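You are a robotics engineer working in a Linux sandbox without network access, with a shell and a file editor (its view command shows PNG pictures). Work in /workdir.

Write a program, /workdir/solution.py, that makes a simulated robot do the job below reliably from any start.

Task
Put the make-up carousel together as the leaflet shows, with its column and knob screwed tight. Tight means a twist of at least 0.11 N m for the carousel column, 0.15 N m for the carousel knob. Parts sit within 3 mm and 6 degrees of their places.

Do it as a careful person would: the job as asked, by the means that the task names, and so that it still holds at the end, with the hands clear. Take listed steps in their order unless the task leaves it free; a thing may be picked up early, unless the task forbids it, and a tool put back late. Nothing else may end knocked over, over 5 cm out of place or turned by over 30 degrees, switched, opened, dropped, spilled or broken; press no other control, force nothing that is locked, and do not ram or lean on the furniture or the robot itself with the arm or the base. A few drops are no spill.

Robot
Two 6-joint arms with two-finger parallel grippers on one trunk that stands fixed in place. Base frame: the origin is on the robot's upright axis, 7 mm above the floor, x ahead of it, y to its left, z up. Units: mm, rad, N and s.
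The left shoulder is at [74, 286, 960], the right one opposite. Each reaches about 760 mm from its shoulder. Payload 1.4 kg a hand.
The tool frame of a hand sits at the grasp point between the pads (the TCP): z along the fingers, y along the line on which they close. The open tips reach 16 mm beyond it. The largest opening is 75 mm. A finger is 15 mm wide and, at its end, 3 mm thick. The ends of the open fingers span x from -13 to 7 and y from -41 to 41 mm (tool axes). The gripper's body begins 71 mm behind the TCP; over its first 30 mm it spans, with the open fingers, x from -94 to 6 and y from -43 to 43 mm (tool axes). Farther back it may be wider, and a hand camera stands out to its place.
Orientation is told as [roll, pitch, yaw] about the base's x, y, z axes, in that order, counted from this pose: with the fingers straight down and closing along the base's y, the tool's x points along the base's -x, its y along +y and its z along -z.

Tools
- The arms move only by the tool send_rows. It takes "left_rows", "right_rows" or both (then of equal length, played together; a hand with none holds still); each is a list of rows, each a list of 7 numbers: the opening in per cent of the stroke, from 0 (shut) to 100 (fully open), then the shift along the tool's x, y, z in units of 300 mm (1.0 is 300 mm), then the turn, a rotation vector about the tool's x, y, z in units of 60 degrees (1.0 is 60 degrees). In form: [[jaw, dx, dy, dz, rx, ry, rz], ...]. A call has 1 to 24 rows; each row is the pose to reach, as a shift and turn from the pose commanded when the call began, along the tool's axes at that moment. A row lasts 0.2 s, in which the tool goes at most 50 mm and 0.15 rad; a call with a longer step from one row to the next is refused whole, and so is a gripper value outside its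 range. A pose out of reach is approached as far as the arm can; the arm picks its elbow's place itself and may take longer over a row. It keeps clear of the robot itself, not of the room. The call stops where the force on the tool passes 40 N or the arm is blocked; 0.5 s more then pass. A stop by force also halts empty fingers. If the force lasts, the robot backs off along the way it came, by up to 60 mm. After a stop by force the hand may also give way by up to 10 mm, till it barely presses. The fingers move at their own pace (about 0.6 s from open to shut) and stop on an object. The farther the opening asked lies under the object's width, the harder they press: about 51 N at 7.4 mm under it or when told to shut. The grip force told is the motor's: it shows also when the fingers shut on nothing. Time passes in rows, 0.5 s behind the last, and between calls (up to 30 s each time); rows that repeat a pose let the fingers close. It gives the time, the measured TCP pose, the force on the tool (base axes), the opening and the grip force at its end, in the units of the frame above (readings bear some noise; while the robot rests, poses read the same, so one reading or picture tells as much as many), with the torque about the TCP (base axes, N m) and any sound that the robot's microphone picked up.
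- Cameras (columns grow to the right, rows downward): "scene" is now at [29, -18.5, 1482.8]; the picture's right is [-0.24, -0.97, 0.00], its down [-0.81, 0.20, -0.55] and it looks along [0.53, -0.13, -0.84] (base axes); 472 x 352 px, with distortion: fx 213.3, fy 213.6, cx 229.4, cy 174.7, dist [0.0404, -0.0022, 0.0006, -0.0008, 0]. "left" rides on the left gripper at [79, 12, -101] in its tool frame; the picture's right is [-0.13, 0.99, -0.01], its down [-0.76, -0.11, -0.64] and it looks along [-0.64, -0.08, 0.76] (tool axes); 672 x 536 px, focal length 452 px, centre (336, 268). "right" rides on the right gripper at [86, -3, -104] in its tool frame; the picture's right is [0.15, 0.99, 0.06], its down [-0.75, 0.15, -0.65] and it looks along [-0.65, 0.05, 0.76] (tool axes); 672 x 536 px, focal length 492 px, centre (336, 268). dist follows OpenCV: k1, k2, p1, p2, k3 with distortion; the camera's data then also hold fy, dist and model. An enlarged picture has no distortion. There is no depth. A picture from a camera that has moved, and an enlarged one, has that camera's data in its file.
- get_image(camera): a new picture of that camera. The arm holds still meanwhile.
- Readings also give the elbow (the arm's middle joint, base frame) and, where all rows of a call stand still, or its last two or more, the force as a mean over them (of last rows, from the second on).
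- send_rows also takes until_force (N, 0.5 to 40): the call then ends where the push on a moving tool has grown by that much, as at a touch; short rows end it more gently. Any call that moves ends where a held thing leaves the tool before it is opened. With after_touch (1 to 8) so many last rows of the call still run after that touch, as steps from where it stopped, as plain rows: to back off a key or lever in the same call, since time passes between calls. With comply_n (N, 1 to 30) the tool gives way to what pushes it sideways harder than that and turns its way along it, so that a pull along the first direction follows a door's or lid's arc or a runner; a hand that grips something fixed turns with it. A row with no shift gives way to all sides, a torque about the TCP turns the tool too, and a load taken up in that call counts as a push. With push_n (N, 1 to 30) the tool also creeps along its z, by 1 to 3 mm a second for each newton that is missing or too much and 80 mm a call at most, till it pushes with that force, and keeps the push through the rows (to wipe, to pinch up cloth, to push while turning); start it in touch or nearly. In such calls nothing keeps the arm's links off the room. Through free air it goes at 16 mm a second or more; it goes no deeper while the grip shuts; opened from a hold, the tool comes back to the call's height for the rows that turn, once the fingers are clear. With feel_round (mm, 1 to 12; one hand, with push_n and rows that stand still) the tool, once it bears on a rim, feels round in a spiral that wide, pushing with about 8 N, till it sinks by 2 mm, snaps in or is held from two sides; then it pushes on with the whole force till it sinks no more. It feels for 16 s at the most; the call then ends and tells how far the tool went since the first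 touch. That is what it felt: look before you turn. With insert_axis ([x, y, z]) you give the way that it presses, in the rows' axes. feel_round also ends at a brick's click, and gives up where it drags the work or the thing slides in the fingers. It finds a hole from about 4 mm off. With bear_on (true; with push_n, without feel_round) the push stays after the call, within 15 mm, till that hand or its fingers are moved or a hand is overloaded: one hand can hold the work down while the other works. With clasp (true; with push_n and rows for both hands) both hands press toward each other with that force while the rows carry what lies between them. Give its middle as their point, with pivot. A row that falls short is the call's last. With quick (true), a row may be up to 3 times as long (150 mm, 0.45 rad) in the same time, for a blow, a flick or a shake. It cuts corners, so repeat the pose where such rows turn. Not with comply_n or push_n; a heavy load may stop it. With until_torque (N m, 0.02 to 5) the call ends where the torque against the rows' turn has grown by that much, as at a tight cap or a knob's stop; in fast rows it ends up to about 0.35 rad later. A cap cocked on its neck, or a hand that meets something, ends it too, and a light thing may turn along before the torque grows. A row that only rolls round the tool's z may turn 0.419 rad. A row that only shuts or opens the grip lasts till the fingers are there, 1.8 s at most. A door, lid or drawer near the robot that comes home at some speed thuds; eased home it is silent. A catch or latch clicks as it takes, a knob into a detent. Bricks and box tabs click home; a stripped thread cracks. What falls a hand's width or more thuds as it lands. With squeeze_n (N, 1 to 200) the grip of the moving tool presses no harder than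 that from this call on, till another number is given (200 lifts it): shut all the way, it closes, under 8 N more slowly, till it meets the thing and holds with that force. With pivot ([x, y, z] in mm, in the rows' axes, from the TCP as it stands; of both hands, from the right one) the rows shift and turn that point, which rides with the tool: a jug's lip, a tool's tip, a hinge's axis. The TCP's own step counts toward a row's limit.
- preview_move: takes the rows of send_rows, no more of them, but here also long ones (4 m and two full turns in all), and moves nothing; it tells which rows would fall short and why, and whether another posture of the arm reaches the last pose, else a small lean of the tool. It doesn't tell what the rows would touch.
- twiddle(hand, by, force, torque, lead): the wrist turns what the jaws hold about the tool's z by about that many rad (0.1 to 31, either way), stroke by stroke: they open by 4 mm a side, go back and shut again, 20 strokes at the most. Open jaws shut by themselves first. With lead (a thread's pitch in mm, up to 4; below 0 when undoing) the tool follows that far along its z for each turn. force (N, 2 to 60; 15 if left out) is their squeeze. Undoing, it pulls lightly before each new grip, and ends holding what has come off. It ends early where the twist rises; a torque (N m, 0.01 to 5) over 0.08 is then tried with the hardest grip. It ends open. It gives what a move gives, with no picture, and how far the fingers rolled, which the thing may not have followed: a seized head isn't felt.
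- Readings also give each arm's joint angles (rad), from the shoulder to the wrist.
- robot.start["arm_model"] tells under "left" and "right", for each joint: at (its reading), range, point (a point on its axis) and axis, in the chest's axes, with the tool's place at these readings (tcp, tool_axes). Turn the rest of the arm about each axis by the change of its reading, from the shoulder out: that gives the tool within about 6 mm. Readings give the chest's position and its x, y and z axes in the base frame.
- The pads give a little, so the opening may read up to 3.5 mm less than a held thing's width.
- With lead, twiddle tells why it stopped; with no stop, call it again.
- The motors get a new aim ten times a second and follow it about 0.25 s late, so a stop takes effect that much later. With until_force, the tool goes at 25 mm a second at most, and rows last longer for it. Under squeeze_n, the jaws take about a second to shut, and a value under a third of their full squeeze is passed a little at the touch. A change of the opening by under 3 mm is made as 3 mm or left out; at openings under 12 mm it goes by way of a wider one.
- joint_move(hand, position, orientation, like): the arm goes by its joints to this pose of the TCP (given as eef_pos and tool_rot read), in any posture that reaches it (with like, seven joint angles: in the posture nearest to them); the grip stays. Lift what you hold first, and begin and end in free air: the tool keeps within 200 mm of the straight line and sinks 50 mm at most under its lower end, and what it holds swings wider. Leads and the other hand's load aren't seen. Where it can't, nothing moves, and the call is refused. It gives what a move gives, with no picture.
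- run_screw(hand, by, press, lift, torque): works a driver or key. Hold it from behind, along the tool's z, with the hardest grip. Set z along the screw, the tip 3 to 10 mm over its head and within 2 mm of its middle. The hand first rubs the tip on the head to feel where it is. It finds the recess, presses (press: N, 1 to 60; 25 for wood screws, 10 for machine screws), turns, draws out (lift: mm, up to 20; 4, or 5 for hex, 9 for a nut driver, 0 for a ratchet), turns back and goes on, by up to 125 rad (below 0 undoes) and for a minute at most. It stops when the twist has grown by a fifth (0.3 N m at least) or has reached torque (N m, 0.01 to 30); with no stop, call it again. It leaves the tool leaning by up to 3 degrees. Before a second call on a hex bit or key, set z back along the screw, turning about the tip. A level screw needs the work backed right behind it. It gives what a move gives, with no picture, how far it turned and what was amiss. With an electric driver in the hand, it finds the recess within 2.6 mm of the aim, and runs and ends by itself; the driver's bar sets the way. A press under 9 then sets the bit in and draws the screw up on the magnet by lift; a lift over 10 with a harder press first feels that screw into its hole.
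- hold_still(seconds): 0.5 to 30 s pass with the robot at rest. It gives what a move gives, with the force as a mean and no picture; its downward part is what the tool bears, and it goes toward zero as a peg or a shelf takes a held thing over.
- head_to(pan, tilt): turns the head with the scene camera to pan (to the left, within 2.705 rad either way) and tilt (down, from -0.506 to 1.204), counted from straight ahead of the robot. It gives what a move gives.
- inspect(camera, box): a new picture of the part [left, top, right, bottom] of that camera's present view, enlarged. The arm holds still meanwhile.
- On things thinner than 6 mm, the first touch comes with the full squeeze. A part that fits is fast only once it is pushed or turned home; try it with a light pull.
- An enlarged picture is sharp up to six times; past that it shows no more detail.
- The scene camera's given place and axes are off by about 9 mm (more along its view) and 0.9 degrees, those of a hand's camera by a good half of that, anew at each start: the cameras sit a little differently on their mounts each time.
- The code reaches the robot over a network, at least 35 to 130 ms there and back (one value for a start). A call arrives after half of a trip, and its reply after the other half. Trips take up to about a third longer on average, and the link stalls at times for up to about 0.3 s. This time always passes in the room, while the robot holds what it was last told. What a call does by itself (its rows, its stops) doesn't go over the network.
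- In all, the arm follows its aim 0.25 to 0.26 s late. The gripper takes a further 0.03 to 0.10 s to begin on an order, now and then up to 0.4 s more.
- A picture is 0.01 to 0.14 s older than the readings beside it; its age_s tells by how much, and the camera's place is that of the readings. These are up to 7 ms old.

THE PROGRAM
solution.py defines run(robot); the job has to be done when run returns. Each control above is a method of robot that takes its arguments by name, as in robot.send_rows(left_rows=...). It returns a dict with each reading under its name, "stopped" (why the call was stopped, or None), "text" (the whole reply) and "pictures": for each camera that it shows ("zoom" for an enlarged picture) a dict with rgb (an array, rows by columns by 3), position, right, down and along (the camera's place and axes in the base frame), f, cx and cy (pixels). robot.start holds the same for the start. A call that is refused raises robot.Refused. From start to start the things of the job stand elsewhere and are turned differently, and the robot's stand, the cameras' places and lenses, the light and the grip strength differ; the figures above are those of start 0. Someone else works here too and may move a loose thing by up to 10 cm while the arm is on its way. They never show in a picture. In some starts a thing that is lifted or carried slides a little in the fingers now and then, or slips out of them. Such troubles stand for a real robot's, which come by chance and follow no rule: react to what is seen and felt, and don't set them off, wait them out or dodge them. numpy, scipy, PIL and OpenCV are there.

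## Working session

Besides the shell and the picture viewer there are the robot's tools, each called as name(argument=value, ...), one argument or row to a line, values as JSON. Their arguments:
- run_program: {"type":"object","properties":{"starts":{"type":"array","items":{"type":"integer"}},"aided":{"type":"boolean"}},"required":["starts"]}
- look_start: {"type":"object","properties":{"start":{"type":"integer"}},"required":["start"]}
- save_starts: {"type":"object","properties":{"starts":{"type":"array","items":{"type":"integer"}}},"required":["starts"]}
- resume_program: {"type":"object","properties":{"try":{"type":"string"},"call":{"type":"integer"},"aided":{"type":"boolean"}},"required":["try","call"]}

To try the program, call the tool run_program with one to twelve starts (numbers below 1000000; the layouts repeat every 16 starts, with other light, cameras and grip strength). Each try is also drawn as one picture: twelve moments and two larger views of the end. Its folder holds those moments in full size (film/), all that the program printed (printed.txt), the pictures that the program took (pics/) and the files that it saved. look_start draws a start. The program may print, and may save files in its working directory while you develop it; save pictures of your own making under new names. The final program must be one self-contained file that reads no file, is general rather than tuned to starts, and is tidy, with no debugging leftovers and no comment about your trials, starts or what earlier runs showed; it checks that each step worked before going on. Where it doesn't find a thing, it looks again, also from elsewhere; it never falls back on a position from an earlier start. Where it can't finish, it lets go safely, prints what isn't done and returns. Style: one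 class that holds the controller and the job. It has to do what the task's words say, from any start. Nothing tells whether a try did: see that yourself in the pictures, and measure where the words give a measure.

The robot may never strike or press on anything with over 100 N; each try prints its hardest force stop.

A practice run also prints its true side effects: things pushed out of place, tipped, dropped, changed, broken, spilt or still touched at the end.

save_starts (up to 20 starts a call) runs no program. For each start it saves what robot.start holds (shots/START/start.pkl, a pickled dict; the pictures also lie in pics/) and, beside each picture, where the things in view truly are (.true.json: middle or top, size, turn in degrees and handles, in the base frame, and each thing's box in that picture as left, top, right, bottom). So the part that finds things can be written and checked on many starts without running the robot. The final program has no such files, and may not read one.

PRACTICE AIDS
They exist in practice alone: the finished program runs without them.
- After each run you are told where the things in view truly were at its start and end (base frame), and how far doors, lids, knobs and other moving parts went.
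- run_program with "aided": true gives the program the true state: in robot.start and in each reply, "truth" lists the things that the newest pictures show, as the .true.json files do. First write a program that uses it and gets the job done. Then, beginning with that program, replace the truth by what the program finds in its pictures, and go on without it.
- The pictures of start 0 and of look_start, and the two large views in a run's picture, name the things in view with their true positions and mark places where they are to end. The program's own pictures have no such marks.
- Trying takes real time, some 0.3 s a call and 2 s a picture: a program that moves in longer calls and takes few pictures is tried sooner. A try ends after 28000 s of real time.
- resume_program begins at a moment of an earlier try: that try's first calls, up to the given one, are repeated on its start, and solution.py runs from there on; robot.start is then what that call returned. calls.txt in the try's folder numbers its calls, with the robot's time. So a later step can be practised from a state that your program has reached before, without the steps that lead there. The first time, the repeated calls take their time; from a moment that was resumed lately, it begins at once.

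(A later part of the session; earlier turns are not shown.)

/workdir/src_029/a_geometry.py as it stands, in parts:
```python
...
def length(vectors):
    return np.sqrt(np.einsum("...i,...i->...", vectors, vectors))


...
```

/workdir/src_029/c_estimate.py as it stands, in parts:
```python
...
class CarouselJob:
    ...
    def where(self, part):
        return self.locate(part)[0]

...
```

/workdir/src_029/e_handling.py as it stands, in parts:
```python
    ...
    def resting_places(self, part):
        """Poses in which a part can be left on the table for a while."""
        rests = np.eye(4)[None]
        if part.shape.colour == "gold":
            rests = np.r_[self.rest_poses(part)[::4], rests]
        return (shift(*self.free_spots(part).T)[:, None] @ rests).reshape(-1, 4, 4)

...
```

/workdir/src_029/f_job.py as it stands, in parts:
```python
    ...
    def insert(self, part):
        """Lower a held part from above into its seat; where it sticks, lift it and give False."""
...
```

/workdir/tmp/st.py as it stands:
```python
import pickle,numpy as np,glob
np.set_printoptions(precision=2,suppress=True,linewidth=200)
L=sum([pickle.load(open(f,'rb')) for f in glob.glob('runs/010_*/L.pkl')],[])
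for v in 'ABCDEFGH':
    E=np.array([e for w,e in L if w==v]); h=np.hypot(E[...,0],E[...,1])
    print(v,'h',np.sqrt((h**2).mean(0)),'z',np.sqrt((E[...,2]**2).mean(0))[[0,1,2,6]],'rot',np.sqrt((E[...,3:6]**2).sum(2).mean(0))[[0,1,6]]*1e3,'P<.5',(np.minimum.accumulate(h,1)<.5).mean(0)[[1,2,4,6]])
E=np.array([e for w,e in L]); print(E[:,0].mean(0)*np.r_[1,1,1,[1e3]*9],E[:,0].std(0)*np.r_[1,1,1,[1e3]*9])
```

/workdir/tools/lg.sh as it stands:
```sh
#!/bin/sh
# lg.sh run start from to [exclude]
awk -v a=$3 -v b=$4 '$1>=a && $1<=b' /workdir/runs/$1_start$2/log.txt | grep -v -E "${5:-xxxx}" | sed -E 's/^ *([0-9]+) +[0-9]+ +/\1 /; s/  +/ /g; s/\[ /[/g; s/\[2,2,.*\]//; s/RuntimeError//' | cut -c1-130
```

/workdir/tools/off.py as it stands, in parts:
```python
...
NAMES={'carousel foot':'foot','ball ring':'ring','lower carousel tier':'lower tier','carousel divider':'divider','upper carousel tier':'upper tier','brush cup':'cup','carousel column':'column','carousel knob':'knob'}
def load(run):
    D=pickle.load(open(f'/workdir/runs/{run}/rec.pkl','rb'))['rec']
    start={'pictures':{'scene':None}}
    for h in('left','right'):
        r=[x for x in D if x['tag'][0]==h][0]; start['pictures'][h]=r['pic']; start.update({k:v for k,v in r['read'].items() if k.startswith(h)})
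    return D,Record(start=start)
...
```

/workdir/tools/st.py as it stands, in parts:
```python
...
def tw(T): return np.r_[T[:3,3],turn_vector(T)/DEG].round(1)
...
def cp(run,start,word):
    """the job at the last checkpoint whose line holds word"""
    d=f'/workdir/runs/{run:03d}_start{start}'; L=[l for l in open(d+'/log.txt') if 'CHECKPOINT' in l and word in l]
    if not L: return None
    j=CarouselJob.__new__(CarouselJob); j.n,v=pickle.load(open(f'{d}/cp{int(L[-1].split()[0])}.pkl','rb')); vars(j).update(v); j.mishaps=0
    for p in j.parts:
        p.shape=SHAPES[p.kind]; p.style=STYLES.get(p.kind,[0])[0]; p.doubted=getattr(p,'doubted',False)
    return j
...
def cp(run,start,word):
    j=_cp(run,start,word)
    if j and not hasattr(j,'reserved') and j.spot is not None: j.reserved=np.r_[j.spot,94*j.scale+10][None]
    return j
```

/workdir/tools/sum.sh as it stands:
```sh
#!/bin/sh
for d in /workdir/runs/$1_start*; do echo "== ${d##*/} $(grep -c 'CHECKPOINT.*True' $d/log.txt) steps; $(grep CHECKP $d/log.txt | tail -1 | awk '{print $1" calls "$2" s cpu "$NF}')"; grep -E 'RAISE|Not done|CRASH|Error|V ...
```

run_program(
  starts=[33,34,35,36,37,38,39,41,43,44,45,47],
  aided=true,
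)

```text
start 33: the program ran to its end; ended at 1666 s after 1217 calls; force stops 0; side effects: none; picture: runs/029_start33/film.png
truly, at the start (base frame, mm): carousel foot middle [661.0, -243.0, 761.0], turned -126.0 degrees; ball ring middle [475.0, -212.0, 741.0], turned -7.0 degrees; lower carousel tier middle [736.0, -22.0, 761.0], turned -45.0 degrees; carousel divider middle [394.0, -397.0, 771.0], turned 18.0 degrees; carousel divider middle [405.0, -432.0, 771.0], turned 18.0 degrees; carousel divider middle [416.0, -466.0, 771.0], turned 18.0 degrees; carousel divider middle [424.0, -486.0, 771.0], turned -155.0 degrees; carousel divider middle [449.0, -547.0, 771.0], turned -167.0 degrees; carousel divider middle [461.0, -580.0, 771.0], turned -150.0 degrees; upper carousel tier middle [661.0, -488.0, 746.0], turned 175.0 degrees; brush cup middle [495.0, -18.0, 767.0], turned 115.0 degrees; brush cup middle [552.0, 4.0, 767.0], turned 70.0 degrees; brush cup middle [538.0, 95.0, 767.0], turned -62.0 degrees; carousel column middle [471.0, -89.0, 751.0], turned 121.0 degrees; carousel knob middle [582.0, 145.0, 750.0], turned 128.0 degrees; divider holder middle [422.0, -484.0, 747.0], turned -72.0 degrees
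truly, at the end (base frame, mm): lower carousel tier middle [488.0, -62.0, 788.0], turned -96.0 degrees; carousel divider middle [440.0, -27.0, 793.0], turned -36.0 degrees; carousel divider middle [494.0, -4.0, 793.0], turned -95.0 degrees; carousel divider middle [481.0, -121.0, 793.0], turned -96.0 degrees; carousel divider middle [434.0, -86.0, 793.0], turned -156.0 degrees; upper carousel tier middle [487.0, -62.0, 903.0], turned -156.0 degrees; brush cup middle [436.0, -57.0, 929.0], turned 99.0 degrees; brush cup middle [668.0, 23.0, 757.0], turned 70.0 degrees; brush cup middle [517.0, -22.0, 929.0], turned -22.0 degrees; carousel knob middle [488.0, -62.0, 925.0], turned 138.0 degrees; boxed mascara middle [401.0, -634.0, 746.0], turned -38.0 degrees; divider holder middle [420.0, -480.0, 747.0], turned -73.0 degrees; pink gift box right front ear middle [305.0, -798.0, 737.0], turned to -0.0 degrees (shut 90.0, open 0.0); pink gift box inner wall middle [427.0, -769.0, 737.0], turned to -0.0 degrees (shut 90.0, open 0.0); pink gift box wall top middle [420.0, -796.0, 737.0], turned to -0.0 degrees (shut 90.0, open 0.0); pink gift box right side middle [280.0, -903.0, 737.0], turned to 0.0 degrees (shut 90.0, open 0.0)
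truly, parts that move: pink gift box right front ear turns from 90 (shut) to 0 (open) degrees: -0 at the start, -0 to -0 on the way, -0 at the end; pink gift box inner wall turns from 90 (shut) to 0 (open) degrees: -0 at the start, -0 to -0 on the way, -0 at the end; pink gift box wall top turns from 90 (shut) to 0 (open) degrees: -0 at the start, -0 to -0 on the way, -0 at the end; pink gift box right side turns from 90 (shut) to 0 (open) degrees: 0 at the start, 0 to 0 on the way, 0 at the end

start 34: the program ran to its end; ended at 1180 s after 921 calls; force stops 0; side effects: none; picture: runs/029_start34/film.png
truly, at the start (base frame, mm): carousel foot middle [461.0, -151.0, 767.0], turned 79.0 degrees; ball ring middle [481.0, -508.0, 749.0], turned 175.0 degrees; lower carousel tier middle [718.0, -5.0, 767.0], turned 172.0 degrees; carousel divider middle [430.0, -351.0, 775.0], turned 137.0 degrees; carousel divider middle [446.0, -392.0, 775.0], turned 163.0 degrees; carousel divider middle [420.0, -423.0, 775.0], turned 156.0 degrees; carousel divider middle [377.0, -434.0, 775.0], turned 146.0 degrees; carousel divider middle [383.0, -473.0, 775.0], turned 145.0 degrees; upper carousel tier middle [632.0, -348.0, 753.0], turned 124.0 degrees; brush cup middle [473.0, 228.0, 772.0], turned 115.0 degrees; brush cup middle [582.0, 19.0, 772.0], turned -142.0 degrees; brush cup middle [585.0, 204.0, 772.0], turned -152.0 degrees; carousel column middle [558.0, 146.0, 758.0], turned 10.0 degrees; carousel knob middle [445.0, -26.0, 757.0], turned -133.0 degrees; divider holder middle [416.0, -415.0, 754.0], turned -122.0 degrees; boxed mascara middle [441.0, -576.0, 755.0], turned 1.0 degrees
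truly, at the end (base frame, mm): carousel foot middle [447.0, -103.0, 767.0], turned 79.0 degrees; lower carousel tier middle [447.0, -104.0, 790.0], turned -94.0 degrees; carousel divider middle [444.0, -156.0, 795.0], turned -94.0 degrees; carousel divider middle [451.0, -51.0, 795.0], turned -93.0 degrees; carousel divider middle [491.0, -133.0, 795.0], turned 146.0 degrees; carousel divider middle [495.0, -80.0, 795.0], turned 26.0 degrees; carousel divider middle [400.0, -127.0, 795.0], turned -154.0 degrees; carousel divider middle [403.0, -75.0, 795.0], turned 146.0 degrees; upper carousel tier middle [447.0, -103.0, 893.0], turned 147.0 degrees; brush cup middle [473.0, 228.0, 772.0], turned 115.0 degrees; brush cup middle [582.0, 19.0, 772.0], turned -142.0 degrees; brush cup middle [585.0, 204.0, 772.0], turned -152.0 degrees; carousel column middle [447.0, -104.0, 853.0], turned 166.0 degrees; pink gift box right front ear middle [330.0, -747.0, 745.0], turned to -0.0 degrees (shut 90.0, open 0.0); boxed mascara middle [441.0, -576.0, 755.0], turned 1.0 degrees; divider holder middle [420.0, -417.0, 754.0], turned -122.0 degrees
truly, parts that move: pink gift box right front ear turns from 90 (shut) to 0 (open) degrees: -0 at the start, -0 to -0 on the way, -0 at the end

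start 35: the program ran to its end; ended at 1453 s after 1027 calls; force stops 0; side effects: none; picture: runs/029_start35/film.png
truly, at the start (base frame, mm): carousel foot middle [509.0, -73.0, 769.0], turned 44.0 degrees; ball ring middle [504.0, -256.0, 751.0], turned -180.0 degrees; lower carousel tier middle [590.0, 285.0, 769.0], turned -83.0 degrees; carousel divider middle [364.0, -214.0, 778.0], turned 0.0 degrees; carousel divider middle [378.0, -235.0, 778.0], turned -179.0 degrees; carousel divider middle [360.0, -260.0, 778.0], turned -177.0 degrees; carousel divider middle [361.0, -286.0, 778.0], turned -5.0 degrees; carousel divider middle [368.0, -344.0, 778.0], turned -177.0 degrees; carousel divider middle [372.0, -379.0, 778.0], turned 172.0 degrees; upper carousel tier middle [708.0, -316.0, 755.0], turned -25.0 degrees; brush cup middle [374.0, 274.0, 775.0], turned 3.0 degrees; brush cup middle [450.0, 119.0, 775.0], turned 42.0 degrees; brush cup middle [439.0, 359.0, 775.0], turned -117.0 degrees; carousel column middle [693.0, 6.0, 760.0], turned 86.0 degrees; carousel knob middle [392.0, 96.0, 759.0], turned -12.0 degrees; divider holder middle [379.0, -284.0, 756.0], turned -89.0 degrees
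truly, at the end (base frame, mm): lower carousel tier middle [411.0, -74.0, 793.0], turned -156.0 degrees; carousel divider middle [368.0, -43.0, 798.0], turned -36.0 degrees; carousel divider middle [417.0, -20.0, 798.0], turned -96.0 degrees; carousel divider middle [406.0, -128.0, 798.0], turned 84.0 degrees; carousel divider middle [363.0, -96.0, 798.0], turned -156.0 degrees; upper carousel tier middle [411.0, -75.0, 897.0], turned 84.0 degrees; brush cup middle [429.0, -116.0, 921.0], turned 57.0 degrees; brush cup middle [437.0, -38.0, 921.0], turned 95.0 degrees; brush cup middle [365.0, -70.0, 921.0], turned 134.0 degrees; carousel knob middle [411.0, -74.0, 918.0], turned -122.0 degrees; pink gift box right front ear middle [370.0, -637.0, 747.0], turned to -0.0 degrees (shut 90.0, open 0.0); pink gift box right side middle [361.0, -744.0, 747.0], turned to 0.0 degrees (shut 90.0, open 0.0); boxed mascara middle [434.0, -462.0, 756.0], turned -32.0 degrees; bamboo tray middle [417.0, 752.0, 763.0], turned -49.0 degrees; pink gift box inner wall middle [485.0, -588.0, 747.0], turned to -0.0 degrees (shut 90.0, open 0.0); pink gift box wall top middle [483.0, -616.0, 747.0], turned to -0.0 degrees (shut 90.0, open 0.0)
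truly, parts that move: pink gift box right front ear turns from 90 (shut) to 0 (open) degrees: -0 at the start, -0 to -0 on the way, -0 at the end; pink gift box right side turns from 90 (shut) to 0 (open) degrees: 0 at the start, 0 to 0 on the way, 0 at the end; pink gift box inner wall turns from 90 (shut) to 0 (open) degrees: -0 at the start, -0 to -0 on the way, -0 at the end; pink gift box wall top turns from 90 (shut) to 0 (open) degrees: -0 at the start, -0 to -0 on the way, -0 at the end

start 36: the program ran to its end; ended at 1003 s after 748 calls; force stops 0; side effects: spin fin on the floor; picture: runs/029_start36/film.png
truly, at the start (base frame, mm): carousel foot middle [605.0, 53.0, 755.0], turned 85.0 degrees; ball ring middle [435.0, 123.0, 737.0], turned 119.0 degrees; lower carousel tier middle [562.0, 310.0, 755.0], turned -38.0 degrees; carousel divider middle [463.0, -171.0, 764.0], turned -159.0 degrees; carousel divider middle [486.0, -205.0, 764.0], turned -154.0 degrees; carousel divider middle [502.0, -230.0, 764.0], turned -157.0 degrees; carousel divider middle [510.0, -258.0, 764.0], turned -162.0 degrees; carousel divider middle [505.0, -302.0, 764.0], turned -164.0 degrees; carousel divider middle [530.0, -325.0, 764.0], turned -163.0 degrees; upper carousel tier middle [732.0, -175.0, 742.0], turned -132.0 degrees; brush cup middle [415.0, 202.0, 761.0], turned 166.0 degrees; brush cup middle [359.0, 390.0, 761.0], turned -112.0 degrees; brush cup middle [370.0, 458.0, 761.0], turned -2.0 degrees; carousel column middle [429.0, -78.0, 746.0], turned -11.0 degrees; carousel knob middle [432.0, 59.0, 745.0], turned -97.0 degrees; pink gift box right front ear middle [526.0, -538.0, 733.0], turned to -0.0 degrees (shut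 90.0, open 0.0)
truly, at the end (base frame, mm): lower carousel tier middle [455.0, -38.0, 780.0], turned -92.0 degrees; carousel divider middle [503.0, -13.0, 784.0], turned 27.0 degrees; carousel divider middle [410.0, -9.0, 784.0], turned 147.0 degrees; carousel divider middle [408.0, -63.0, 784.0], turned -153.0 degrees; carousel divider middle [458.0, 16.0, 784.0], turned -92.0 degrees; carousel divider middle [453.0, -91.0, 784.0], turned -92.0 degrees; upper carousel tier middle [732.0, -175.0, 742.0], turned -132.0 degrees; brush cup middle [415.0, 202.0, 761.0], turned 166.0 degrees; brush cup middle [359.0, 390.0, 761.0], turned -112.0 degrees; brush cup middle [370.0, 458.0, 761.0], turned -2.0 degrees; carousel column middle [487.0, -402.0, 746.0], turned -101.0 degrees; carousel knob middle [442.0, 409.0, 745.0], turned -142.0 degrees; bamboo tray middle [284.0, 830.0, 749.0], turned -37.0 degrees; pink gift box right front ear middle [526.0, -538.0, 733.0], turned to -0.0 degrees (shut 90.0, open 0.0)
truly, parts that move: pink gift box right front ear turns from 90 (shut) to 0 (open) degrees: -0 at the start, -0 to -0 on the way, -0 at the end

start 37: the program ran to its end; ended at 978 s after 716 calls; force stops 0; side effects: spin fin on the floor; picture: runs/029_start37/film.png
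truly, at the start (base frame, mm): carousel foot middle [524.0, 145.0, 764.0], turned -95.0 degrees; ball ring middle [410.0, 78.0, 745.0], turned -147.0 degrees; lower carousel tier middle [571.0, 388.0, 764.0], turned 5.0 degrees; carousel divider middle [444.0, -117.0, 773.0], turned 9.0 degrees; carousel divider middle [437.0, -163.0, 773.0], turned 178.0 degrees; carousel divider middle [455.0, -185.0, 773.0], turned -171.0 degrees; carousel divider middle [437.0, -206.0, 773.0], turned -178.0 degrees; carousel divider middle [465.0, -252.0, 773.0], turned -171.0 degrees; carousel divider middle [446.0, -271.0, 773.0], turned -172.0 degrees; upper carousel tier middle [644.0, -82.0, 750.0], turned 176.0 degrees; brush cup middle [695.0, 95.0, 770.0], turned 24.0 degrees; brush cup middle [371.0, 197.0, 770.0], turned -68.0 degrees; brush cup middle [416.0, 265.0, 770.0], turned -59.0 degrees; carousel column middle [682.0, 214.0, 755.0], turned 141.0 degrees; carousel knob middle [516.0, -42.0, 754.0], turned 7.0 degrees; divider holder middle [457.0, -201.0, 751.0], turned -81.0 degrees
truly, at the end (base frame, mm): lower carousel tier middle [426.0, 78.0, 789.0], turned 88.0 degrees; carousel divider middle [429.0, 134.0, 794.0], turned -92.0 degrees; carousel divider middle [477.0, 105.0, 794.0], turned -152.0 degrees; carousel divider middle [377.0, 51.0, 794.0], turned -152.0 degrees; carousel divider middle [474.0, 48.0, 794.0], turned -32.0 degrees; carousel divider middle [424.0, 21.0, 794.0], turned -92.0 degrees; upper carousel tier middle [644.0, -82.0, 750.0], turned 176.0 degrees; brush cup middle [695.0, 95.0, 770.0], turned 24.0 degrees; brush cup middle [371.0, 197.0, 770.0], turned -68.0 degrees; brush cup middle [416.0, 265.0, 770.0], turned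 -59.0 degrees; carousel column middle [682.0, 214.0, 755.0], turned 141.0 degrees; carousel knob middle [516.0, -42.0, 754.0], turned 7.0 degrees; bamboo tray middle [242.0, 814.0, 757.0], turned -35.0 degrees; pink gift box right front ear middle [539.0, -543.0, 741.0], turned to -0.0 degrees (shut 90.0, open 0.0)
truly, parts that move: pink gift box right front ear turns from 90 (shut) to 0 (open) degrees: -0 at the start, -0 to -0 on the way, -0 at the end

start 38: the program ran to its end; ended at 796 s after 609 calls; force stops 0; side effects: none; picture: runs/029_start38/film.png
truly, at the start (base frame, mm): carousel foot middle [530.0, -2.0, 757.0], turned -29.0 degrees; ball ring middle [728.0, 77.0, 737.0], turned 0.0 degrees; lower carousel tier middle [646.0, 286.0, 757.0], turned -75.0 degrees; carousel divider middle [468.0, -185.0, 767.0], turned 177.0 degrees; carousel divider middle [449.0, -222.0, 767.0], turned -178.0 degrees; carousel divider middle [441.0, -271.0, 767.0], turned 175.0 degrees; carousel divider middle [436.0, -293.0, 767.0], turned 178.0 degrees; carousel divider middle [430.0, -353.0, 767.0], turned 175.0 degrees; carousel divider middle [431.0, -380.0, 767.0], turned -5.0 degrees; upper carousel tier middle [741.0, -314.0, 742.0], turned 117.0 degrees; brush cup middle [452.0, 310.0, 763.0], turned 91.0 degrees; brush cup middle [470.0, 225.0, 763.0], turned 162.0 degrees; brush cup middle [397.0, 395.0, 763.0], turned 123.0 degrees; carousel column middle [653.0, -145.0, 747.0], turned -1.0 degrees; carousel knob middle [378.0, 122.0, 746.0], turned -45.0 degrees; pink gift box right front ear middle [439.0, -617.0, 732.0], turned to -0.0 degrees (shut 90.0, open 0.0)
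truly, at the end (base frame, mm): carousel foot middle [441.0, -62.0, 757.0], turned -29.0 degrees; lower carousel tier middle [442.0, -62.0, 784.0], turned -92.0 degrees; carousel divider middle [392.0, -31.0, 789.0], turned 148.0 degrees; carousel divider middle [444.0, -1.0, 789.0], turned -92.0 degrees; carousel divider middle [495.0, -34.0, 789.0], turned -152.0 degrees; carousel divider middle [390.0, -90.0, 789.0], turned -152.0 degrees; carousel divider middle [440.0, -121.0, 789.0], turned -92.0 degrees; carousel divider middle [484.0, -104.0, 764.0], turned 53.0 degrees; upper carousel tier middle [741.0, -314.0, 742.0], turned 117.0 degrees; brush cup middle [452.0, 310.0, 763.0], turned 91.0 degrees; brush cup middle [470.0, 225.0, 763.0], turned 162.0 degrees; brush cup middle [397.0, 395.0, 763.0], turned 123.0 degrees; carousel column middle [653.0, -145.0, 747.0], turned -1.0 degrees; carousel knob middle [378.0, 122.0, 746.0], turned -45.0 degrees; pink gift box right front ear middle [439.0, -617.0, 732.0], turned to -0.0 degrees (shut 90.0, open 0.0); bamboo tray middle [367.0, 771.0, 747.0], turned -44.0 degrees
truly, parts that move: pink gift box right front ear turns from 90 (shut) to 0 (open) degrees: -0 at the start, -0 to -0 on the way, -0 at the end

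start 39: the program ran to its end; ended at 1211 s after 899 calls; force stops 0; side effects: spin fin on the floor; spin fin on the floor; picture: runs/029_start39/film.png
truly, at the start (base frame, mm): carousel foot middle [675.0, -159.0, 766.0], turned 88.0 degrees; ball ring middle [449.0, -200.0, 747.0], turned -110.0 degrees; lower carousel tier middle [643.0, 90.0, 766.0], turned -92.0 degrees; carousel divider middle [448.0, -298.0, 776.0], turned 167.0 degrees; carousel divider middle [430.0, -344.0, 776.0], turned 178.0 degrees; carousel divider middle [432.0, -367.0, 776.0], turned 167.0 degrees; carousel divider middle [422.0, -387.0, 776.0], turned 170.0 degrees; carousel divider middle [416.0, -421.0, 776.0], turned -9.0 degrees; carousel divider middle [409.0, -471.0, 776.0], turned -13.0 degrees; upper carousel tier middle [597.0, -381.0, 752.0], turned -3.0 degrees; brush cup middle [565.0, 200.0, 772.0], turned 25.0 degrees; brush cup middle [471.0, 54.0, 772.0], turned 27.0 degrees; brush cup middle [406.0, 108.0, 772.0], turned -128.0 degrees; carousel column middle [469.0, -115.0, 757.0], turned -71.0 degrees; carousel knob middle [479.0, 138.0, 755.0], turned -154.0 degrees; boxed mascara middle [446.0, -599.0, 751.0], turned -52.0 degrees
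truly, at the end (base frame, mm): lower carousel tier middle [461.0, -61.0, 792.0], turned -91.0 degrees; carousel divider middle [460.0, -118.0, 798.0], turned -91.0 degrees; carousel divider middle [411.0, -31.0, 798.0], turned 149.0 degrees; carousel divider middle [462.0, -2.0, 798.0], turned 89.0 degrees; carousel divider middle [411.0, -89.0, 798.0], turned 29.0 degrees; upper carousel tier middle [597.0, -381.0, 752.0], turned -3.0 degrees; brush cup middle [565.0, 200.0, 772.0], turned 25.0 degrees; brush cup middle [422.0, 92.0, 772.0], turned 73.0 degrees; brush cup middle [441.0, 182.0, 772.0], turned -128.0 degrees; carousel column middle [543.0, -227.0, 757.0], turned -161.0 degrees; carousel knob middle [479.0, 138.0, 755.0], turned -154.0 degrees; bamboo tray middle [425.0, 607.0, 758.0], turned -47.0 degrees; boxed mascara middle [446.0, -599.0, 751.0], turned -52.0 degrees; hair towel middle [206.0, 870.0, 774.0], its own corners [[87.0, 906.0, 744.0], [221.0, 879.0, 744.0], [262.0, 777.0, 744.0], [165.0, 965.0, 745.0]], 18% lying open; divider holder middle [429.0, -396.0, 753.0], turned -103.0 degrees; pink gift box right front ear middle [435.0, -783.0, 743.0], turned to -0.0 degrees (shut 90.0, open 0.0)
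truly, parts that move: pink gift box right front ear turns from 90 (shut) to 0 (open) degrees: -0 at the start, -0 to -0 on the way, -0 at the end

start 41: the program ran to its end; ended at 1548 s after 1086 calls; force stops 0; side effects: spin cup is still touched; picture: runs/029_start41/film.png
truly, at the start (base frame, mm): carousel foot middle [554.0, -35.0, 761.0], turned -35.0 degrees; ball ring middle [368.0, 106.0, 742.0], turned 3.0 degrees; lower carousel tier middle [605.0, 216.0, 761.0], turned -175.0 degrees; carousel divider middle [361.0, -284.0, 770.0], turned -144.0 degrees; carousel divider middle [373.0, -315.0, 770.0], turned -151.0 degrees; carousel divider middle [409.0, -350.0, 770.0], turned 23.0 degrees; carousel divider middle [423.0, -382.0, 770.0], turned -157.0 degrees; carousel divider middle [430.0, -406.0, 770.0], turned -151.0 degrees; carousel divider middle [465.0, -430.0, 770.0], turned -172.0 degrees; upper carousel tier middle [600.0, -339.0, 747.0], turned -133.0 degrees; brush cup middle [366.0, 206.0, 767.0], turned 61.0 degrees; brush cup middle [441.0, 151.0, 767.0], turned -61.0 degrees; brush cup middle [417.0, 275.0, 767.0], turned -47.0 degrees; carousel column middle [371.0, -120.0, 752.0], turned 143.0 degrees; carousel knob middle [379.0, -45.0, 751.0], turned -145.0 degrees; divider holder middle [416.0, -366.0, 748.0], turned -67.0 degrees
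truly, at the end (base frame, mm): lower carousel tier middle [393.0, -127.0, 787.0], turned 146.0 degrees; carousel divider middle [397.0, -70.0, 792.0], turned -93.0 degrees; carousel divider middle [346.0, -96.0, 792.0], turned 146.0 degrees; carousel divider middle [342.0, -152.0, 792.0], turned -154.0 degrees; upper carousel tier middle [393.0, -126.0, 897.0], turned -93.0 degrees; brush cup middle [370.0, -82.0, 922.0], turned 31.0 degrees; brush cup middle [461.0, 139.0, 1127.0], turned 163.0 degrees; brush cup middle [417.0, 275.0, 767.0], turned -47.0 degrees; carousel knob middle [393.0, -127.0, 919.0], turned -14.0 degrees; boxed mascara middle [358.0, -578.0, 747.0], turned 52.0 degrees; pink gift box right front ear middle [358.0, -719.0, 738.0], turned to -0.0 degrees (shut 90.0, open 0.0); divider holder middle [414.0, -363.0, 748.0], turned -67.0 degrees; pink gift box inner wall middle [472.0, -668.0, 738.0], turned to -0.0 degrees (shut 90.0, open 0.0); pink gift box right side middle [352.0, -826.0, 738.0], turned to 0.0 degrees (shut 90.0, open 0.0); pink gift box wall top middle [471.0, -696.0, 738.0], turned to -0.0 degrees (shut 90.0, open 0.0); pink gift box front wall middle [470.0, -725.0, 738.0], turned to -0.0 degrees (shut 90.0, open 0.0)
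truly, parts that move: pink gift box right front ear turns from 90 (shut) to 0 (open) degrees: -0 at the start, -0 to -0 on the way, -0 at the end; pink gift box inner wall turns from 90 (shut) to 0 (open) degrees: -0 at the start, -0 to -0 on the way, -0 at the end; pink gift box right side turns from 90 (shut) to 0 (open) degrees: 0 at the start, 0 to 0 on the way, 0 at the end; pink gift box wall top turns from 90 (shut) to 0 (open) degrees: -0 at the start, -0 to -0 on the way, -0 at the end; pink gift box front wall turns from 90 (shut) to 0 (open) degrees: -0 at the start, -0 to -0 on the way, -0 at the end

start 43: the program ran to its end; ended at 1401 s after 1100 calls; force stops 0; side effects: spin cup on the floor; picture: runs/029_start43/film.png
truly, at the start (base frame, mm): carousel foot middle [638.0, -33.0, 766.0], turned -80.0 degrees; ball ring middle [470.0, -156.0, 747.0], turned 55.0 degrees; lower carousel tier middle [634.0, 237.0, 766.0], turned -110.0 degrees; carousel divider middle [491.0, -220.0, 775.0], turned 19.0 degrees; carousel divider middle [479.0, -271.0, 775.0], turned -168.0 degrees; carousel divider middle [508.0, -307.0, 775.0], turned -163.0 degrees; carousel divider middle [526.0, -320.0, 775.0], turned -161.0 degrees; carousel divider middle [534.0, -341.0, 775.0], turned -170.0 degrees; carousel divider middle [567.0, -369.0, 775.0], turned -169.0 degrees; upper carousel tier middle [671.0, -259.0, 751.0], turned 154.0 degrees; brush cup middle [486.0, 287.0, 772.0], turned -33.0 degrees; brush cup middle [664.0, 89.0, 772.0], turned 175.0 degrees; brush cup middle [464.0, 97.0, 772.0], turned -39.0 degrees; carousel column middle [749.0, -47.0, 756.0], turned 64.0 degrees; carousel knob middle [472.0, -68.0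, 755.0], turned 170.0 degrees; bamboo tray middle [432.0, 702.0, 758.0], turned -45.0 degrees
truly, at the end (base frame, mm): lower carousel tier middle [494.0, -52.0, 792.0], turned -156.0 degrees; carousel divider middle [500.0, 5.0, 797.0], turned 84.0 degrees; carousel divider middle [448.0, -18.0, 797.0], turned 144.0 degrees; carousel divider middle [441.0, -75.0, 797.0], turned -156.0 degrees; carousel divider middle [487.0, -108.0, 797.0], turned -96.0 degrees; upper carousel tier middle [493.0, -52.0, 903.0], turned -157.0 degrees; brush cup middle [398.0, 1174.0, 22.0], turned 174.0 degrees; brush cup middle [716.0, 137.0, 772.0], turned 176.0 degrees; brush cup middle [444.0, -45.0, 928.0], turned 13.0 degrees; carousel knob middle [494.0, -52.0, 925.0], turned 126.0 degrees; bamboo tray middle [432.0, 702.0, 758.0], turned -45.0 degrees; boxed mascara middle [507.0, -578.0, 751.0], turned 42.0 degrees; pink gift box right front ear middle [485.0, -686.0, 742.0], turned to -0.0 degrees (shut 90.0, open 0.0)
truly, parts that move: pink gift box right front ear turns from 90 (shut) to 0 (open) degrees: -0 at the start, -0 to -0 on the way, -0 at the end

start 44: the program ran to its end; ended at 828 s after 649 calls; force stops 0; side effects: none; picture: runs/029_start44/film.png
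truly, at the start (base frame, mm): carousel foot middle [561.0, -117.0, 759.0], turned -78.0 degrees; ball ring middle [674.0, -199.0, 740.0], turned 128.0 degrees; lower carousel tier middle [643.0, 121.0, 759.0], turned -8.0 degrees; carousel divider middle [431.0, -300.0, 768.0], turned -5.0 degrees; carousel divider middle [423.0, -344.0, 768.0], turned 176.0 degrees; carousel divider middle [428.0, -381.0, 768.0], turned 169.0 degrees; carousel divider middle [422.0, -400.0, 768.0], turned -6.0 degrees; carousel divider middle [423.0, -421.0, 768.0], turned 179.0 degrees; carousel divider middle [416.0, -467.0, 768.0], turned -5.0 degrees; upper carousel tier middle [594.0, -335.0, 745.0], turned 98.0 degrees; brush cup middle [431.0, 123.0, 765.0], turned -122.0 degrees; brush cup middle [572.0, 288.0, 765.0], turned 68.0 degrees; brush cup middle [477.0, 292.0, 765.0], turned -80.0 degrees; carousel column middle [445.0, 58.0, 750.0], turned 149.0 degrees; carousel knob middle [679.0, -91.0, 748.0], turned -143.0 degrees; pink gift box right front ear middle [308.0, -684.0, 736.0], turned to -0.0 degrees (shut 90.0, open 0.0)
truly, at the end (base frame, mm): lower carousel tier middle [408.0, -133.0, 783.0], turned -33.0 degrees; carousel divider middle [411.0, -79.0, 788.0], turned 88.0 degrees; carousel divider middle [406.0, -188.0, 788.0], turned -93.0 degrees; carousel divider middle [454.0, -163.0, 788.0], turned 147.0 degrees; carousel divider middle [457.0, -109.0, 788.0], turned 28.0 degrees; carousel divider middle [360.0, -159.0, 788.0], turned -153.0 degrees; carousel divider middle [340.0, -125.0, 780.0], turned 173.0 degrees; upper carousel tier middle [594.0, -335.0, 745.0], turned 98.0 degrees; brush cup middle [431.0, 123.0, 765.0], turned -122.0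 degrees; brush cup middle [572.0, 288.0, 765.0], turned 68.0 degrees; brush cup middle [477.0, 292.0, 765.0], turned -80.0 degrees; carousel column middle [445.0, 58.0, 750.0], turned 149.0 degrees; carousel knob middle [679.0, -91.0, 748.0], turned -143.0 degrees; pink gift box right front ear middle [308.0, -684.0, 736.0], turned to -0.0 degrees (shut 90.0, open 0.0); boxed mascara middle [402.0, -551.0, 745.0], turned -14.0 degrees; pink gift box right side middle [288.0, -789.0, 736.0], turned to 0.0 degrees (shut 90.0, open 0.0)
truly, parts that move: pink gift box right front ear turns from 90 (shut) to 0 (open) degrees: -0 at the start, -0 to -0 on the way, -0 at the end; pink gift box right side turns from 90 (shut) to 0 (open) degrees: 0 at the start, 0 to 0 on the way, 0 at the end

start 45: the program ran to its end; ended at 2074 s after 1980 calls; force stops 0; side effects: none; picture: runs/029_start45/film.png
truly, at the start (base frame, mm): carousel foot middle [624.0, -129.0, 768.0], turned 154.0 degrees; ball ring middle [484.0, -98.0, 749.0], turned 78.0 degrees; lower carousel tier middle [664.0, 157.0, 768.0], turned 28.0 degrees; carousel divider middle [362.0, -252.0, 777.0], turned -4.0 degrees; carousel divider middle [352.0, -302.0, 777.0], turned 171.0 degrees; carousel divider middle [358.0, -336.0, 777.0], turned 169.0 degrees; carousel divider middle [355.0, -357.0, 777.0], turned 176.0 degrees; carousel divider middle [333.0, -379.0, 777.0], turned -179.0 degrees; carousel divider middle [350.0, -427.0, 777.0], turned -4.0 degrees; upper carousel tier middle [568.0, -357.0, 753.0], turned -29.0 degrees; brush cup middle [518.0, 5.0, 774.0], turned -75.0 degrees; brush cup middle [411.0, 163.0, 774.0], turned -144.0 degrees; brush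 cup middle [464.0, 221.0, 774.0], turned -86.0 degrees; carousel column middle [429.0, -190.0, 759.0], turned 0.0 degrees; carousel knob middle [435.0, 289.0, 757.0], turned 142.0 degrees; divider holder middle [356.0, -340.0, 754.0], turned -94.0 degrees
truly, at the end (base frame, mm): lower carousel tier middle [409.0, -113.0, 794.0], turned 35.0 degrees; carousel divider middle [461.0, -138.0, 799.0], turned 155.0 degrees; carousel divider middle [414.0, -170.0, 799.0], turned -85.0 degrees; carousel divider middle [358.0, -88.0, 799.0], turned 155.0 degrees; carousel divider middle [456.0, -81.0, 799.0], turned 35.0 degrees; carousel divider middle [376.0, -159.0, 788.0], turned -1.0 degrees; carousel divider middle [405.0, -56.0, 799.0], turned -85.0 degrees; upper carousel tier middle [568.0, -357.0, 753.0], turned -29.0 degrees; brush cup middle [518.0, 5.0, 774.0], turned -75.0 degrees; brush cup middle [411.0, 163.0, 774.0], turned -144.0 degrees; brush cup middle [530.0, 295.0, 774.0], turned -87.0 degrees; carousel column middle [432.0, 80.0, 758.0], turned 135.0 degrees; carousel knob middle [435.0, 289.0, 757.0], turned 142.0 degrees; pink gift box right front ear middle [314.0, -687.0, 745.0], turned to -0.0 degrees (shut 90.0, open 0.0); boxed mascara middle [407.0, -516.0, 753.0], turned -25.0 degrees; pink gift box right side middle [296.0, -793.0, 745.0], turned to 0.0 degrees (shut 90.0, open 0.0)
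truly, parts that move: pink gift box right front ear turns from 90 (shut) to 0 (open) degrees: -0 at the start, -0 to -0 on the way, -0 at the end; pink gift box right side turns from 90 (shut) to 0 (open) degrees: 0 at the start, 0 to 0 on the way, 0 at the end

start 47: the program ran to its end; ended at 819 s after 625 calls; force stops 0; side effects: none; picture: runs/029_start47/film.png
truly, at the start (base frame, mm): carousel foot middle [569.0, -68.0, 771.0], turned 163.0 degrees; ball ring middle [341.0, -261.0, 753.0], turned 75.0 degrees; lower carousel tier middle [629.0, 177.0, 771.0], turned 3.0 degrees; carousel divider middle [435.0, -290.0, 780.0], turned -19.0 degrees; carousel divider middle [440.0, -312.0, 780.0], turned 156.0 degrees; carousel divider middle [409.0, -362.0, 780.0], turned 165.0 degrees; carousel divider middle [396.0, -375.0, 780.0], turned 163.0 degrees; carousel divider middle [373.0, -426.0, 780.0], turned 166.0 degrees; carousel divider middle [380.0, -448.0, 780.0], turned -19.0 degrees; upper carousel tier middle [578.0, -357.0, 757.0], turned -157.0 degrees; brush cup middle [505.0, 308.0, 777.0], turned 57.0 degrees; brush cup middle [431.0, 55.0, 777.0], turned 111.0 degrees; brush cup middle [591.0, 56.0, 777.0], turned -34.0 degrees; carousel column middle [532.0, -178.0, 762.0], turned 160.0 degrees; carousel knob middle [400.0, -58.0, 761.0], turned 13.0 degrees; boxed mascara middle [364.0, -522.0, 757.0], turned -29.0 degrees
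truly, at the end (base frame, mm): lower carousel tier middle [409.0, -117.0, 796.0], turned 29.0 degrees; carousel divider middle [457.0, -90.0, 801.0], turned 30.0 degrees; carousel divider middle [361.0, -144.0, 801.0], turned -150.0 degrees; carousel divider middle [361.0, -88.0, 801.0], turned 150.0 degrees; carousel divider middle [409.0, -62.0, 801.0], turned -91.0 degrees; carousel divider middle [408.0, -173.0, 801.0], turned -91.0 degrees; carousel divider middle [455.0, -145.0, 801.0], turned -31.0 degrees; upper carousel tier middle [578.0, -358.0, 757.0], turned -157.0 degrees; brush cup middle [505.0, 308.0, 777.0], turned 57.0 degrees; brush cup middle [431.0, 55.0, 777.0], turned 111.0 degrees; brush cup middle [591.0, 56.0, 777.0], turned -34.0 degrees; carousel column middle [501.0, -293.0, 771.0], turned -143.0 degrees; carousel knob middle [522.0, -221.0, 761.0], turned 102.0 degrees; pink gift box right front ear middle [301.0, -648.0, 749.0], turned to -0.0 degrees (shut 90.0, open 0.0); boxed mascara middle [364.0, -522.0, 757.0], turned -29.0 degrees; pink gift box right side middle [279.0, -754.0, 749.0], turned to 0.0 degrees (shut 90.0, open 0.0)
truly, parts that move: pink gift box right front ear turns from 90 (shut) to 0 (open) degrees: -0 at the start, -0 to -0 on the way, -0 at the end; pink gift box right side turns from 90 (shut) to 0 (open) degrees: 0 at the start, 0 to 0 on the way, 0 at the end
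```

```bash
cd /workdir
tools/sum.sh 029 75 | cut -c1-80 | grep -v 'Not done' | awk '/^==/{n=0} n++<7'; grep STAGED runs/029_start*/log.txt | sed -E 's/runs.029_start//; s/.log.txt: *([0-9]+).*drop/ \1/; s/  +/ /g' | tr '\n' ';'
```

```text
== 029_start33 18 steps; 1217 calls 1666 s cpu 127
101 168 ("the cup isn't where it should be")
275 372 staged drop of divider
1098 1475 staged drop of cup
1122 1516 ("the cup isn't where it should be")
4 1144 1552 ('the cup is out of reach')
== 029_start34 14 steps; 921 calls 1164 s cpu 72
2  273 357 staged drop of divider
851 1116 ("the knob isn't where it should be")
2  870 1135 ('the fingers missed the knob')
3  903 1164 ('the knob is out of reach')
== 029_start35 19 steps; 1027 calls 1451 s cpu 68
377 472 staged drop of divider
936 1350 staged drop of cup
== 029_start36 10 steps; 748 calls 1002 s cpu 110
284 362 staged drop of divider
6  571 695 ('a divider is nowhere to be seen')
== 029_start37 10 steps; 716 calls 977 s cpu 77
367 479 staged drop of divider
6  538 709 ('a divider is nowhere to be seen')
== 029_start38 10 steps; 609 calls 795 s cpu 62
142 217 ('the left arm was stopped: stopped in row 5 (left hand): the held
144 220 ('the lower tier slipped out of the fingers')
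429 523 staged drop of divider
474 585 ('the right arm was stopped: stopped in row 15 (right hand): the h
495 608 ('the fingers missed the divider')
3  534 677 ('a divider is nowhere to be seen')
== 029_start39 9 steps; 899 calls 1211 s cpu 123
217 304 staged drop of divider
263 349 ('the divider has moved')
373 456 staged drop of divider
548 634 ("the divider doesn't go into its seat")
708 856 ("the divider isn't as it seemed")
3  743 925 ('a divider is nowhere to be seen')
== 029_start41 16 steps; 1086 calls 1548 s cpu 72
138 238 staged drop of ring
157 262 ('the right arm was stopped: stopped in row 4 (right hand): the he
160 271 ('the ring slipped out of the fingers')
180 294 ('the right arm was stopped: stopped in row 1 (right hand): the he
182 299 ('the ring slipped out of the fingers')
245 371 staged drop of lower tier
== 029_start43 17 steps; 1100 calls 1400 s cpu 73
116 175 staged drop of foot
284 360 staged drop of divider
1021 1310 staged drop of cup
1031 1323 ("the cup isn't where it should be")
2 1048 1344 ('the fingers missed the cup')
1091 1392 ('the left arm was stopped: stopped in row 5 (left hand): the hel
== 029_start44 10 steps; 649 calls 828 s cpu 93
322 403 staged drop of divider
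379 458 ("the divider isn't where it should be")
6  482 590 ('a divider is nowhere to be seen')
== 029_start45 10 steps; 1980 calls 2074 s cpu 170
270 328 staged drop of divider
368 419 ('the divider has moved')
8  532 565 ("the divider doesn't go into its seat")
6 1801 1794 ("the divider isn't as it seemed")
== 029_start47 11 steps; 625 calls 818 s cpu 82
64 121 staged drop of column
86 146 staged drop of knob
6  448 544 ('a column is nowhere to be seen')
33 273 divider [ 433. -473. 103.];33 1096 cup [599. 62. 107.];34 271 divider [ 441. -392. 103.];34 392 divider [ 483. -271. 148.];35 375 divider [ 372. -236. 109.];35 934 cup [417. 55. 232.];36 282 divider [ 461. -152. 141.];37 365 divider [391. -79. 208.];38 427 divider [ 443. -252. 188.];39 215 divider [ 435. -369. 134.];39 371 divider [ 441. -328. 160.];41 136 ring [389. -26. 87.];41 243 lower tier [565. 108. 99.];41 473 divider [ 396. -351. 107.];43 114 foot [597. -38. 76.];43 282 divider [ 558. -359. 122.];43 1019 cup [503. 205. 167.];44 320 divider [ 364. -139. 155.];45 268 divider [ 359. -165. 140.];47 62 column [ 522. -287. 126.];47 84 knob [ 473. -231. 127.];
```

```bash
cd /workdir && cat > tools/tr.py <<'E'
"""tr.py run start from to kind [maxz] : changes of the true places of one kind"""
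import sys,pickle,glob; sys.path.insert(0,'/workdir/tools')
from off import *
r,s,a,b,kind=sys.argv[1:6]; seen=[]
for f in sorted(glob.glob(f'/workdir/runs/{r}_start{s}/v*.pkl')):
    n=int(f[-8:-4])
    if not int(a)-25<=n<=int(b): continue
    d=pickle.load(open(f,'rb'))[0]; new=[]
    for t in d['truth'] or []:
        if NAMES.get(t['name'])==kind:
            k=np.r_[t['centre'],t.get('tilt',0)/3]
            if all(length(k-o)>4 for o in seen):
                seen.append(k)
                if kind!='divider' or t.get('tilt',0)>3: new.append('(%d,%d,%d) y%d t%d'%(*t['centre'][:2],t['centre'][2]-d['state'][0],t.get('yaw',0),t.get('tilt',0)))
    if new and n>=int(a): print(n,*new,end='; ')
print()
E
for a in "36 280 400" "37 360 480" "39 213 760" "38 425 560" "44 318 520" "45 266 700" "33 270 420" "34 270 560" "35 372 480" "41 470 600" "43 280 480"; do echo "-- $a"; python tools/tr.py 029 $a divider | cut -c1-420; done; grep -h TEXT runs/029_start{36,37,39}/log.txt | sed -E 's/  +/ /g' | cut -c1-100 | head
```

```text
-- 36 280 400
291 (439,-210,14) y-152 t90 (319,-213,-738) y-13 t90; 
-- 37 360 480
374 (152,-56,-739) y34 t90; 451 (399,88,232) y-107 t83; 468 (402,2,226) y-101 t83; 
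-- 39 213 760
224 (419,-400,23) y174 t90 (402,-394,26) y-18 t90; 380 (180,-221,-739) y-108 t90; 408 (420,-407,86) y164 t61 (400,-399,89) y-21 t61; 413 (528,-22,113) y-151 t7; 418 (535,-26,89) y-153 t7; 440 (534,-27,82) y-154 t5; 512 (529,-110,114) y147 t5; 516 (532,-109,101) y147 t6; 531 (530,-108,83) y147 t7; 552 (400,7,255) y-94 t65 (397,-1,234) y86 t68; 571 (400,-87,244) y-139 t89 (396,-86,221) y-42 t92; 594 (499,-39,94) y30 t5
-- 38 425 560
436 (587,-344,-1) y-28 t90; 470 (587,-345,63) y-28 t90; 478 (484,-104,29) y53 t90; 
-- 44 318 520
329 (340,-125,48) y174 t90; 
-- 45 266 700
277 (370,-154,42) y-7 t105; 315 (370,-154,42) y-8 t90; 
-- 33 270 420

-- 34 270 560
401 (725,-288,1) y174 t90; 488 (665,-254,1) y172 t90; 516 (606,-222,1) y163 t90; 546 (539,-235,0) y171 t90; 
-- 35 372 480

-- 41 470 600

-- 43 280 480

 284 362 TEXT heard: thud
 366 478 TEXT heard: thud, thud
 372 454 TEXT heard: thud, thud, thud
 651 772 TEXT heard: thud, thud, thud
```

```bash
cd /workdir && sed -n '142,143p' runs/029_start38/calls.txt | cut -c1-200; tools/lg.sh 029 41 143 182 'PRINT|settled|recover|survey' | cut -c1-90 | grep -v 'look H .*div'; echo; tools/lg.sh 029 38 138 144 'PRINT|settled|recover|survey' | cut -c1-90;  tools/lg.sh 029 38 455 496 'PRINT|settled|recover|survey' | cut -c1-100; python tools/tr.py 029 41 130 215 ring
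```

```text
142 216.6 s send_rows
143 217.8 s send_rows
145 lay_on ring
145 take ring #1
145 pick ring view #2
145 reach_for right ring [0.3 -0.6 19.8] 67.75
148 look r 0.4 foo72 rin79 kno59 cup61
152 look r 0.8 foo73 rin71 kno56 cup63
154 jaw 48.6 11.5
155 lift [-1.8 -1.6 -7.3]
156 lift [-2. -1.5 -2.1]
157 RAISE ('the right arm was stopped: stopped in row 4 (right hand): the held thing left 
158 set_down ring #3
158 bring_over ring #3 65
160 RAISE ('the ring slipped out of the fingers')
167 lay_on ring
167 take ring #1
167 pick ring view #2
167 reach_for right ring [-0.7 1.3 19.7] 67.75
170 look r 0.5 foo76 rin69 kno57 cup51
175 look r 0.7 foo73 rin61 kno58
177 jaw 48.6 9.1
178 lift [-1.6 -1.5 -5.8]
179 lift [-0.3 0.2 0. ]
180 RAISE ('the right arm was stopped: stopped in row 1 (right hand): the held thing left 
181 set_down ring #3
181 bring_over ring #3 65
182 RAISE ('the ring slipped out of the fingers')

138 lift [-11. 0.8 -14.1]
139 lift [-1. -0.3 -1.4]
140 look l 0.0 low*65
141 look H low*65
141 bring_over lower tier #1 52.82
142 TEXT heard: thud
142 RAISE ('the left arm was stopped: stopped in row 5 (left hand): the held thing left th
143 set_down lower tier #3
143 bring_over lower tier #3 65
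144 RAISE ('the lower tier slipped out of the fingers')
461 look r 0.5 div60 upp69
465 jaw 53.6 5.7
466 jaw 53.2 14.9
467 lift [-0. -0. -7.6]
468 lift [-4.4 0.3 -8.9]
469 lift [-0.1 -0.7 2. ]
470 look r 0.8 div*66 upp75
471 look H div*86
471 present divider
473 hand_over divider #1
474 RAISE ('the right arm was stopped: stopped in row 15 (right hand): the held thing left the tool;
475 lay_on divider
475 take divider #1
475 hand_over divider #1
476 reach_for left divider [36.7 -0. 51.7] 9.71 [0. 65.]
478 look l 1.1 low72 div*?13 div78 div61 col73 upp60
479 look H div*?0
486 look l 0.8 low74 div*?12 div78 div60 div78 col72 upp60
487 look H div*?0
494 jaw 0.0 32.4
495 jaw 0.0 32.1
495 RAISE ('the fingers missed the divider')
495 withdraw left
134 (369,109,69) y2 t0; 145 (402,-22,1) y38 t0; 189 (398,-23,1) y40 t0; 202 (397,-22,65) y40 t0; 205 (391,-123,80) y25 t0; 209 (389,-127,64) y24 t0; 
```

```bash
cd /workdir && tools/lg.sh 029 34 840 905 'PRINT|settled|recover|survey|lift|take|lay_on' | cut -c1-125; python tools/tr.py 029 34 100 921 knob; echo; tools/lg.sh 029 41 1035 1086 'PRINT|settled|recover|survey|lift|take|lay_on' | cut -c1-135 | tail -24
```

```text
843 look r 0.2 low66 div44 upp68(1.3,0d) kno!39 hol52
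843 check_seat upper tier right 0
843 offset sits [0. 0.5 1.2 0. 0.1 0.2]
843 tow knob
843 reach_for right knob [-10.9 -3.8 21.8] 62
845 look r 0.3 kno!39 hol46
846 look H kno81
850 look r 0.2 kno!39 hol45
851 look H kno!47
851 RAISE ("the knob isn't where it should be")
851 withdraw right
861 look H low73 div57 div64 div58 upp75 kno59 cup75 cup64 cup69 hol57
861 pick knob view #2
861 reach_for right knob [-9. 0. 28.5] 43.78
863 look r 0.2 kno!22 hol49
864 look H kno59
867 look r 0.1 kno!25 hol43
868 look H kno68(2.1,1d)
870 jaw 0.0 40.4
870 RAISE ('the fingers missed the knob')
870 withdraw right
880 look H low72 div57 div63 div57 upp76 kno62(1.4,0d) cup76 cup64 cup69 hol57
880 pick knob view #2
880 reach_for right knob [-9. 0. 28.5] 43.77
882 look r 0.1 kno!31 hol50
883 look H kno64(3.1,0d)
887 look r 0.1 kno!21 hol46
888 look H kno78(3.9,0d)
893 jaw 0.0 14.9
893 RAISE ('the fingers missed the knob')
893 withdraw right
903 look H low73 div56 div64 div58 upp76 kno51(2.4,1d) cup75 cup64 cup69 hol59(2.7,1d)
903 tow knob
903 RAISE ('the knob is out of reach')
401 (114,-137,-684) y76 t90; 

1079 RAISE ("the cup can't be put in place as it is held")
1080 set_down cup #3
1080 bring_over cup #3 65
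1080 RAISE ("the cup can't be put in place as it is held")
1080 give_up
1081 set_down cup #3
1081 bring_over cup #3 65
1081 RAISE ("the cup can't be put in place as it is held")
1082 set_down cup #3
1082 bring_over cup #3 65
1082 RAISE ("the cup can't be put in place as it is held")
1083 set_down cup #3
1083 bring_over cup #3 65
1083 RAISE ("the cup can't be put in place as it is held")
1084 set_down cup #3
1084 bring_over cup #3 65
1084 RAISE ("the cup can't be put in place as it is held")
1085 set_down cup #3
1085 bring_over cup #3 65
1085 RAISE ("the cup can't be put in place as it is held")
1086 set_down cup #3
1086 bring_over cup #3 65
1086 RAISE ("the cup can't be put in place as it is held")
1086 CHECKPOINT give_up () False cpu 72
```

```bash
cd /workdir && tools/lg.sh 029 41 1052 1078 'PRINT|settled|recover|survey|take|lay_on' | cut -c1-135 | head -24; grep RAISE runs/029_start41/log.txt | sed -n 8p | cut -c1-300; python - <<'E'
import sys; sys.path.insert(0,'tools')
from st import *
j=cp(29,41,'give_up'); p=[p for p in j.parts if p.arm][0]
print(tw(p.pose),tw(j.where(p)),p.arm.joints.round(2),p.arm.opening)
g=j.resting_places(p); print(g[:,:3,3])
E
```

```text
1057 offset insert [0.2 0.6 1.1 0.1 -0.1 -0.2]
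1057 let_go cup [360.7 -84.5 154.1] [1,1,3,0.04,0.04,0.04] upper tier
1062 look r 0.4 upp73 kno65 cup71 cup76(1.2,0d) cup54
1062 check_seat cup right 0
1062 offset sits [-1.2 -0.3 0.1 -0.1 0.2 0.1]
1062 pick cup view #2
1063 reach_for left cup [-9.8 2.6 46.3] 59.30
1065 look l 0.6 cup72
1068 look l 0.2 cup66
1070 jaw 40.9 7.6
1071 lift [-0.1 -0.3 -1.8]
1072 lift [-1. -0.1 -1.3]
1073 lift [-1. -1. -2.3]
1074 look l 0.1 cup*55
1075 look H cup*72
1075 set_down cup #3
1075 bring_over cup #3 65
1075 RAISE ("the cup can't be put in place as it is held")
1076 set_down cup #3
1076 bring_over cup #3 65
1076 RAISE ("the cup can't be put in place as it is held")
1077 set_down cup #3
1077 bring_over cup #3 65
1077 RAISE ("the cup can't be put in place as it is held")
 759 1026     RAISE RuntimeError("the fingers don't get to the knob")
[ 43.7   0.7  12.4 -12.7 -98.8  11.8] [425.5 129.2 372.5 -13.1  55.4   5.3] [-0.26  0.55  0.25  1.75  0.16 -0.52] 40.9
[[ 400.   90.    0.]
 [ 490. -280.    0.]
 [ 380.   60.    0.]]
```

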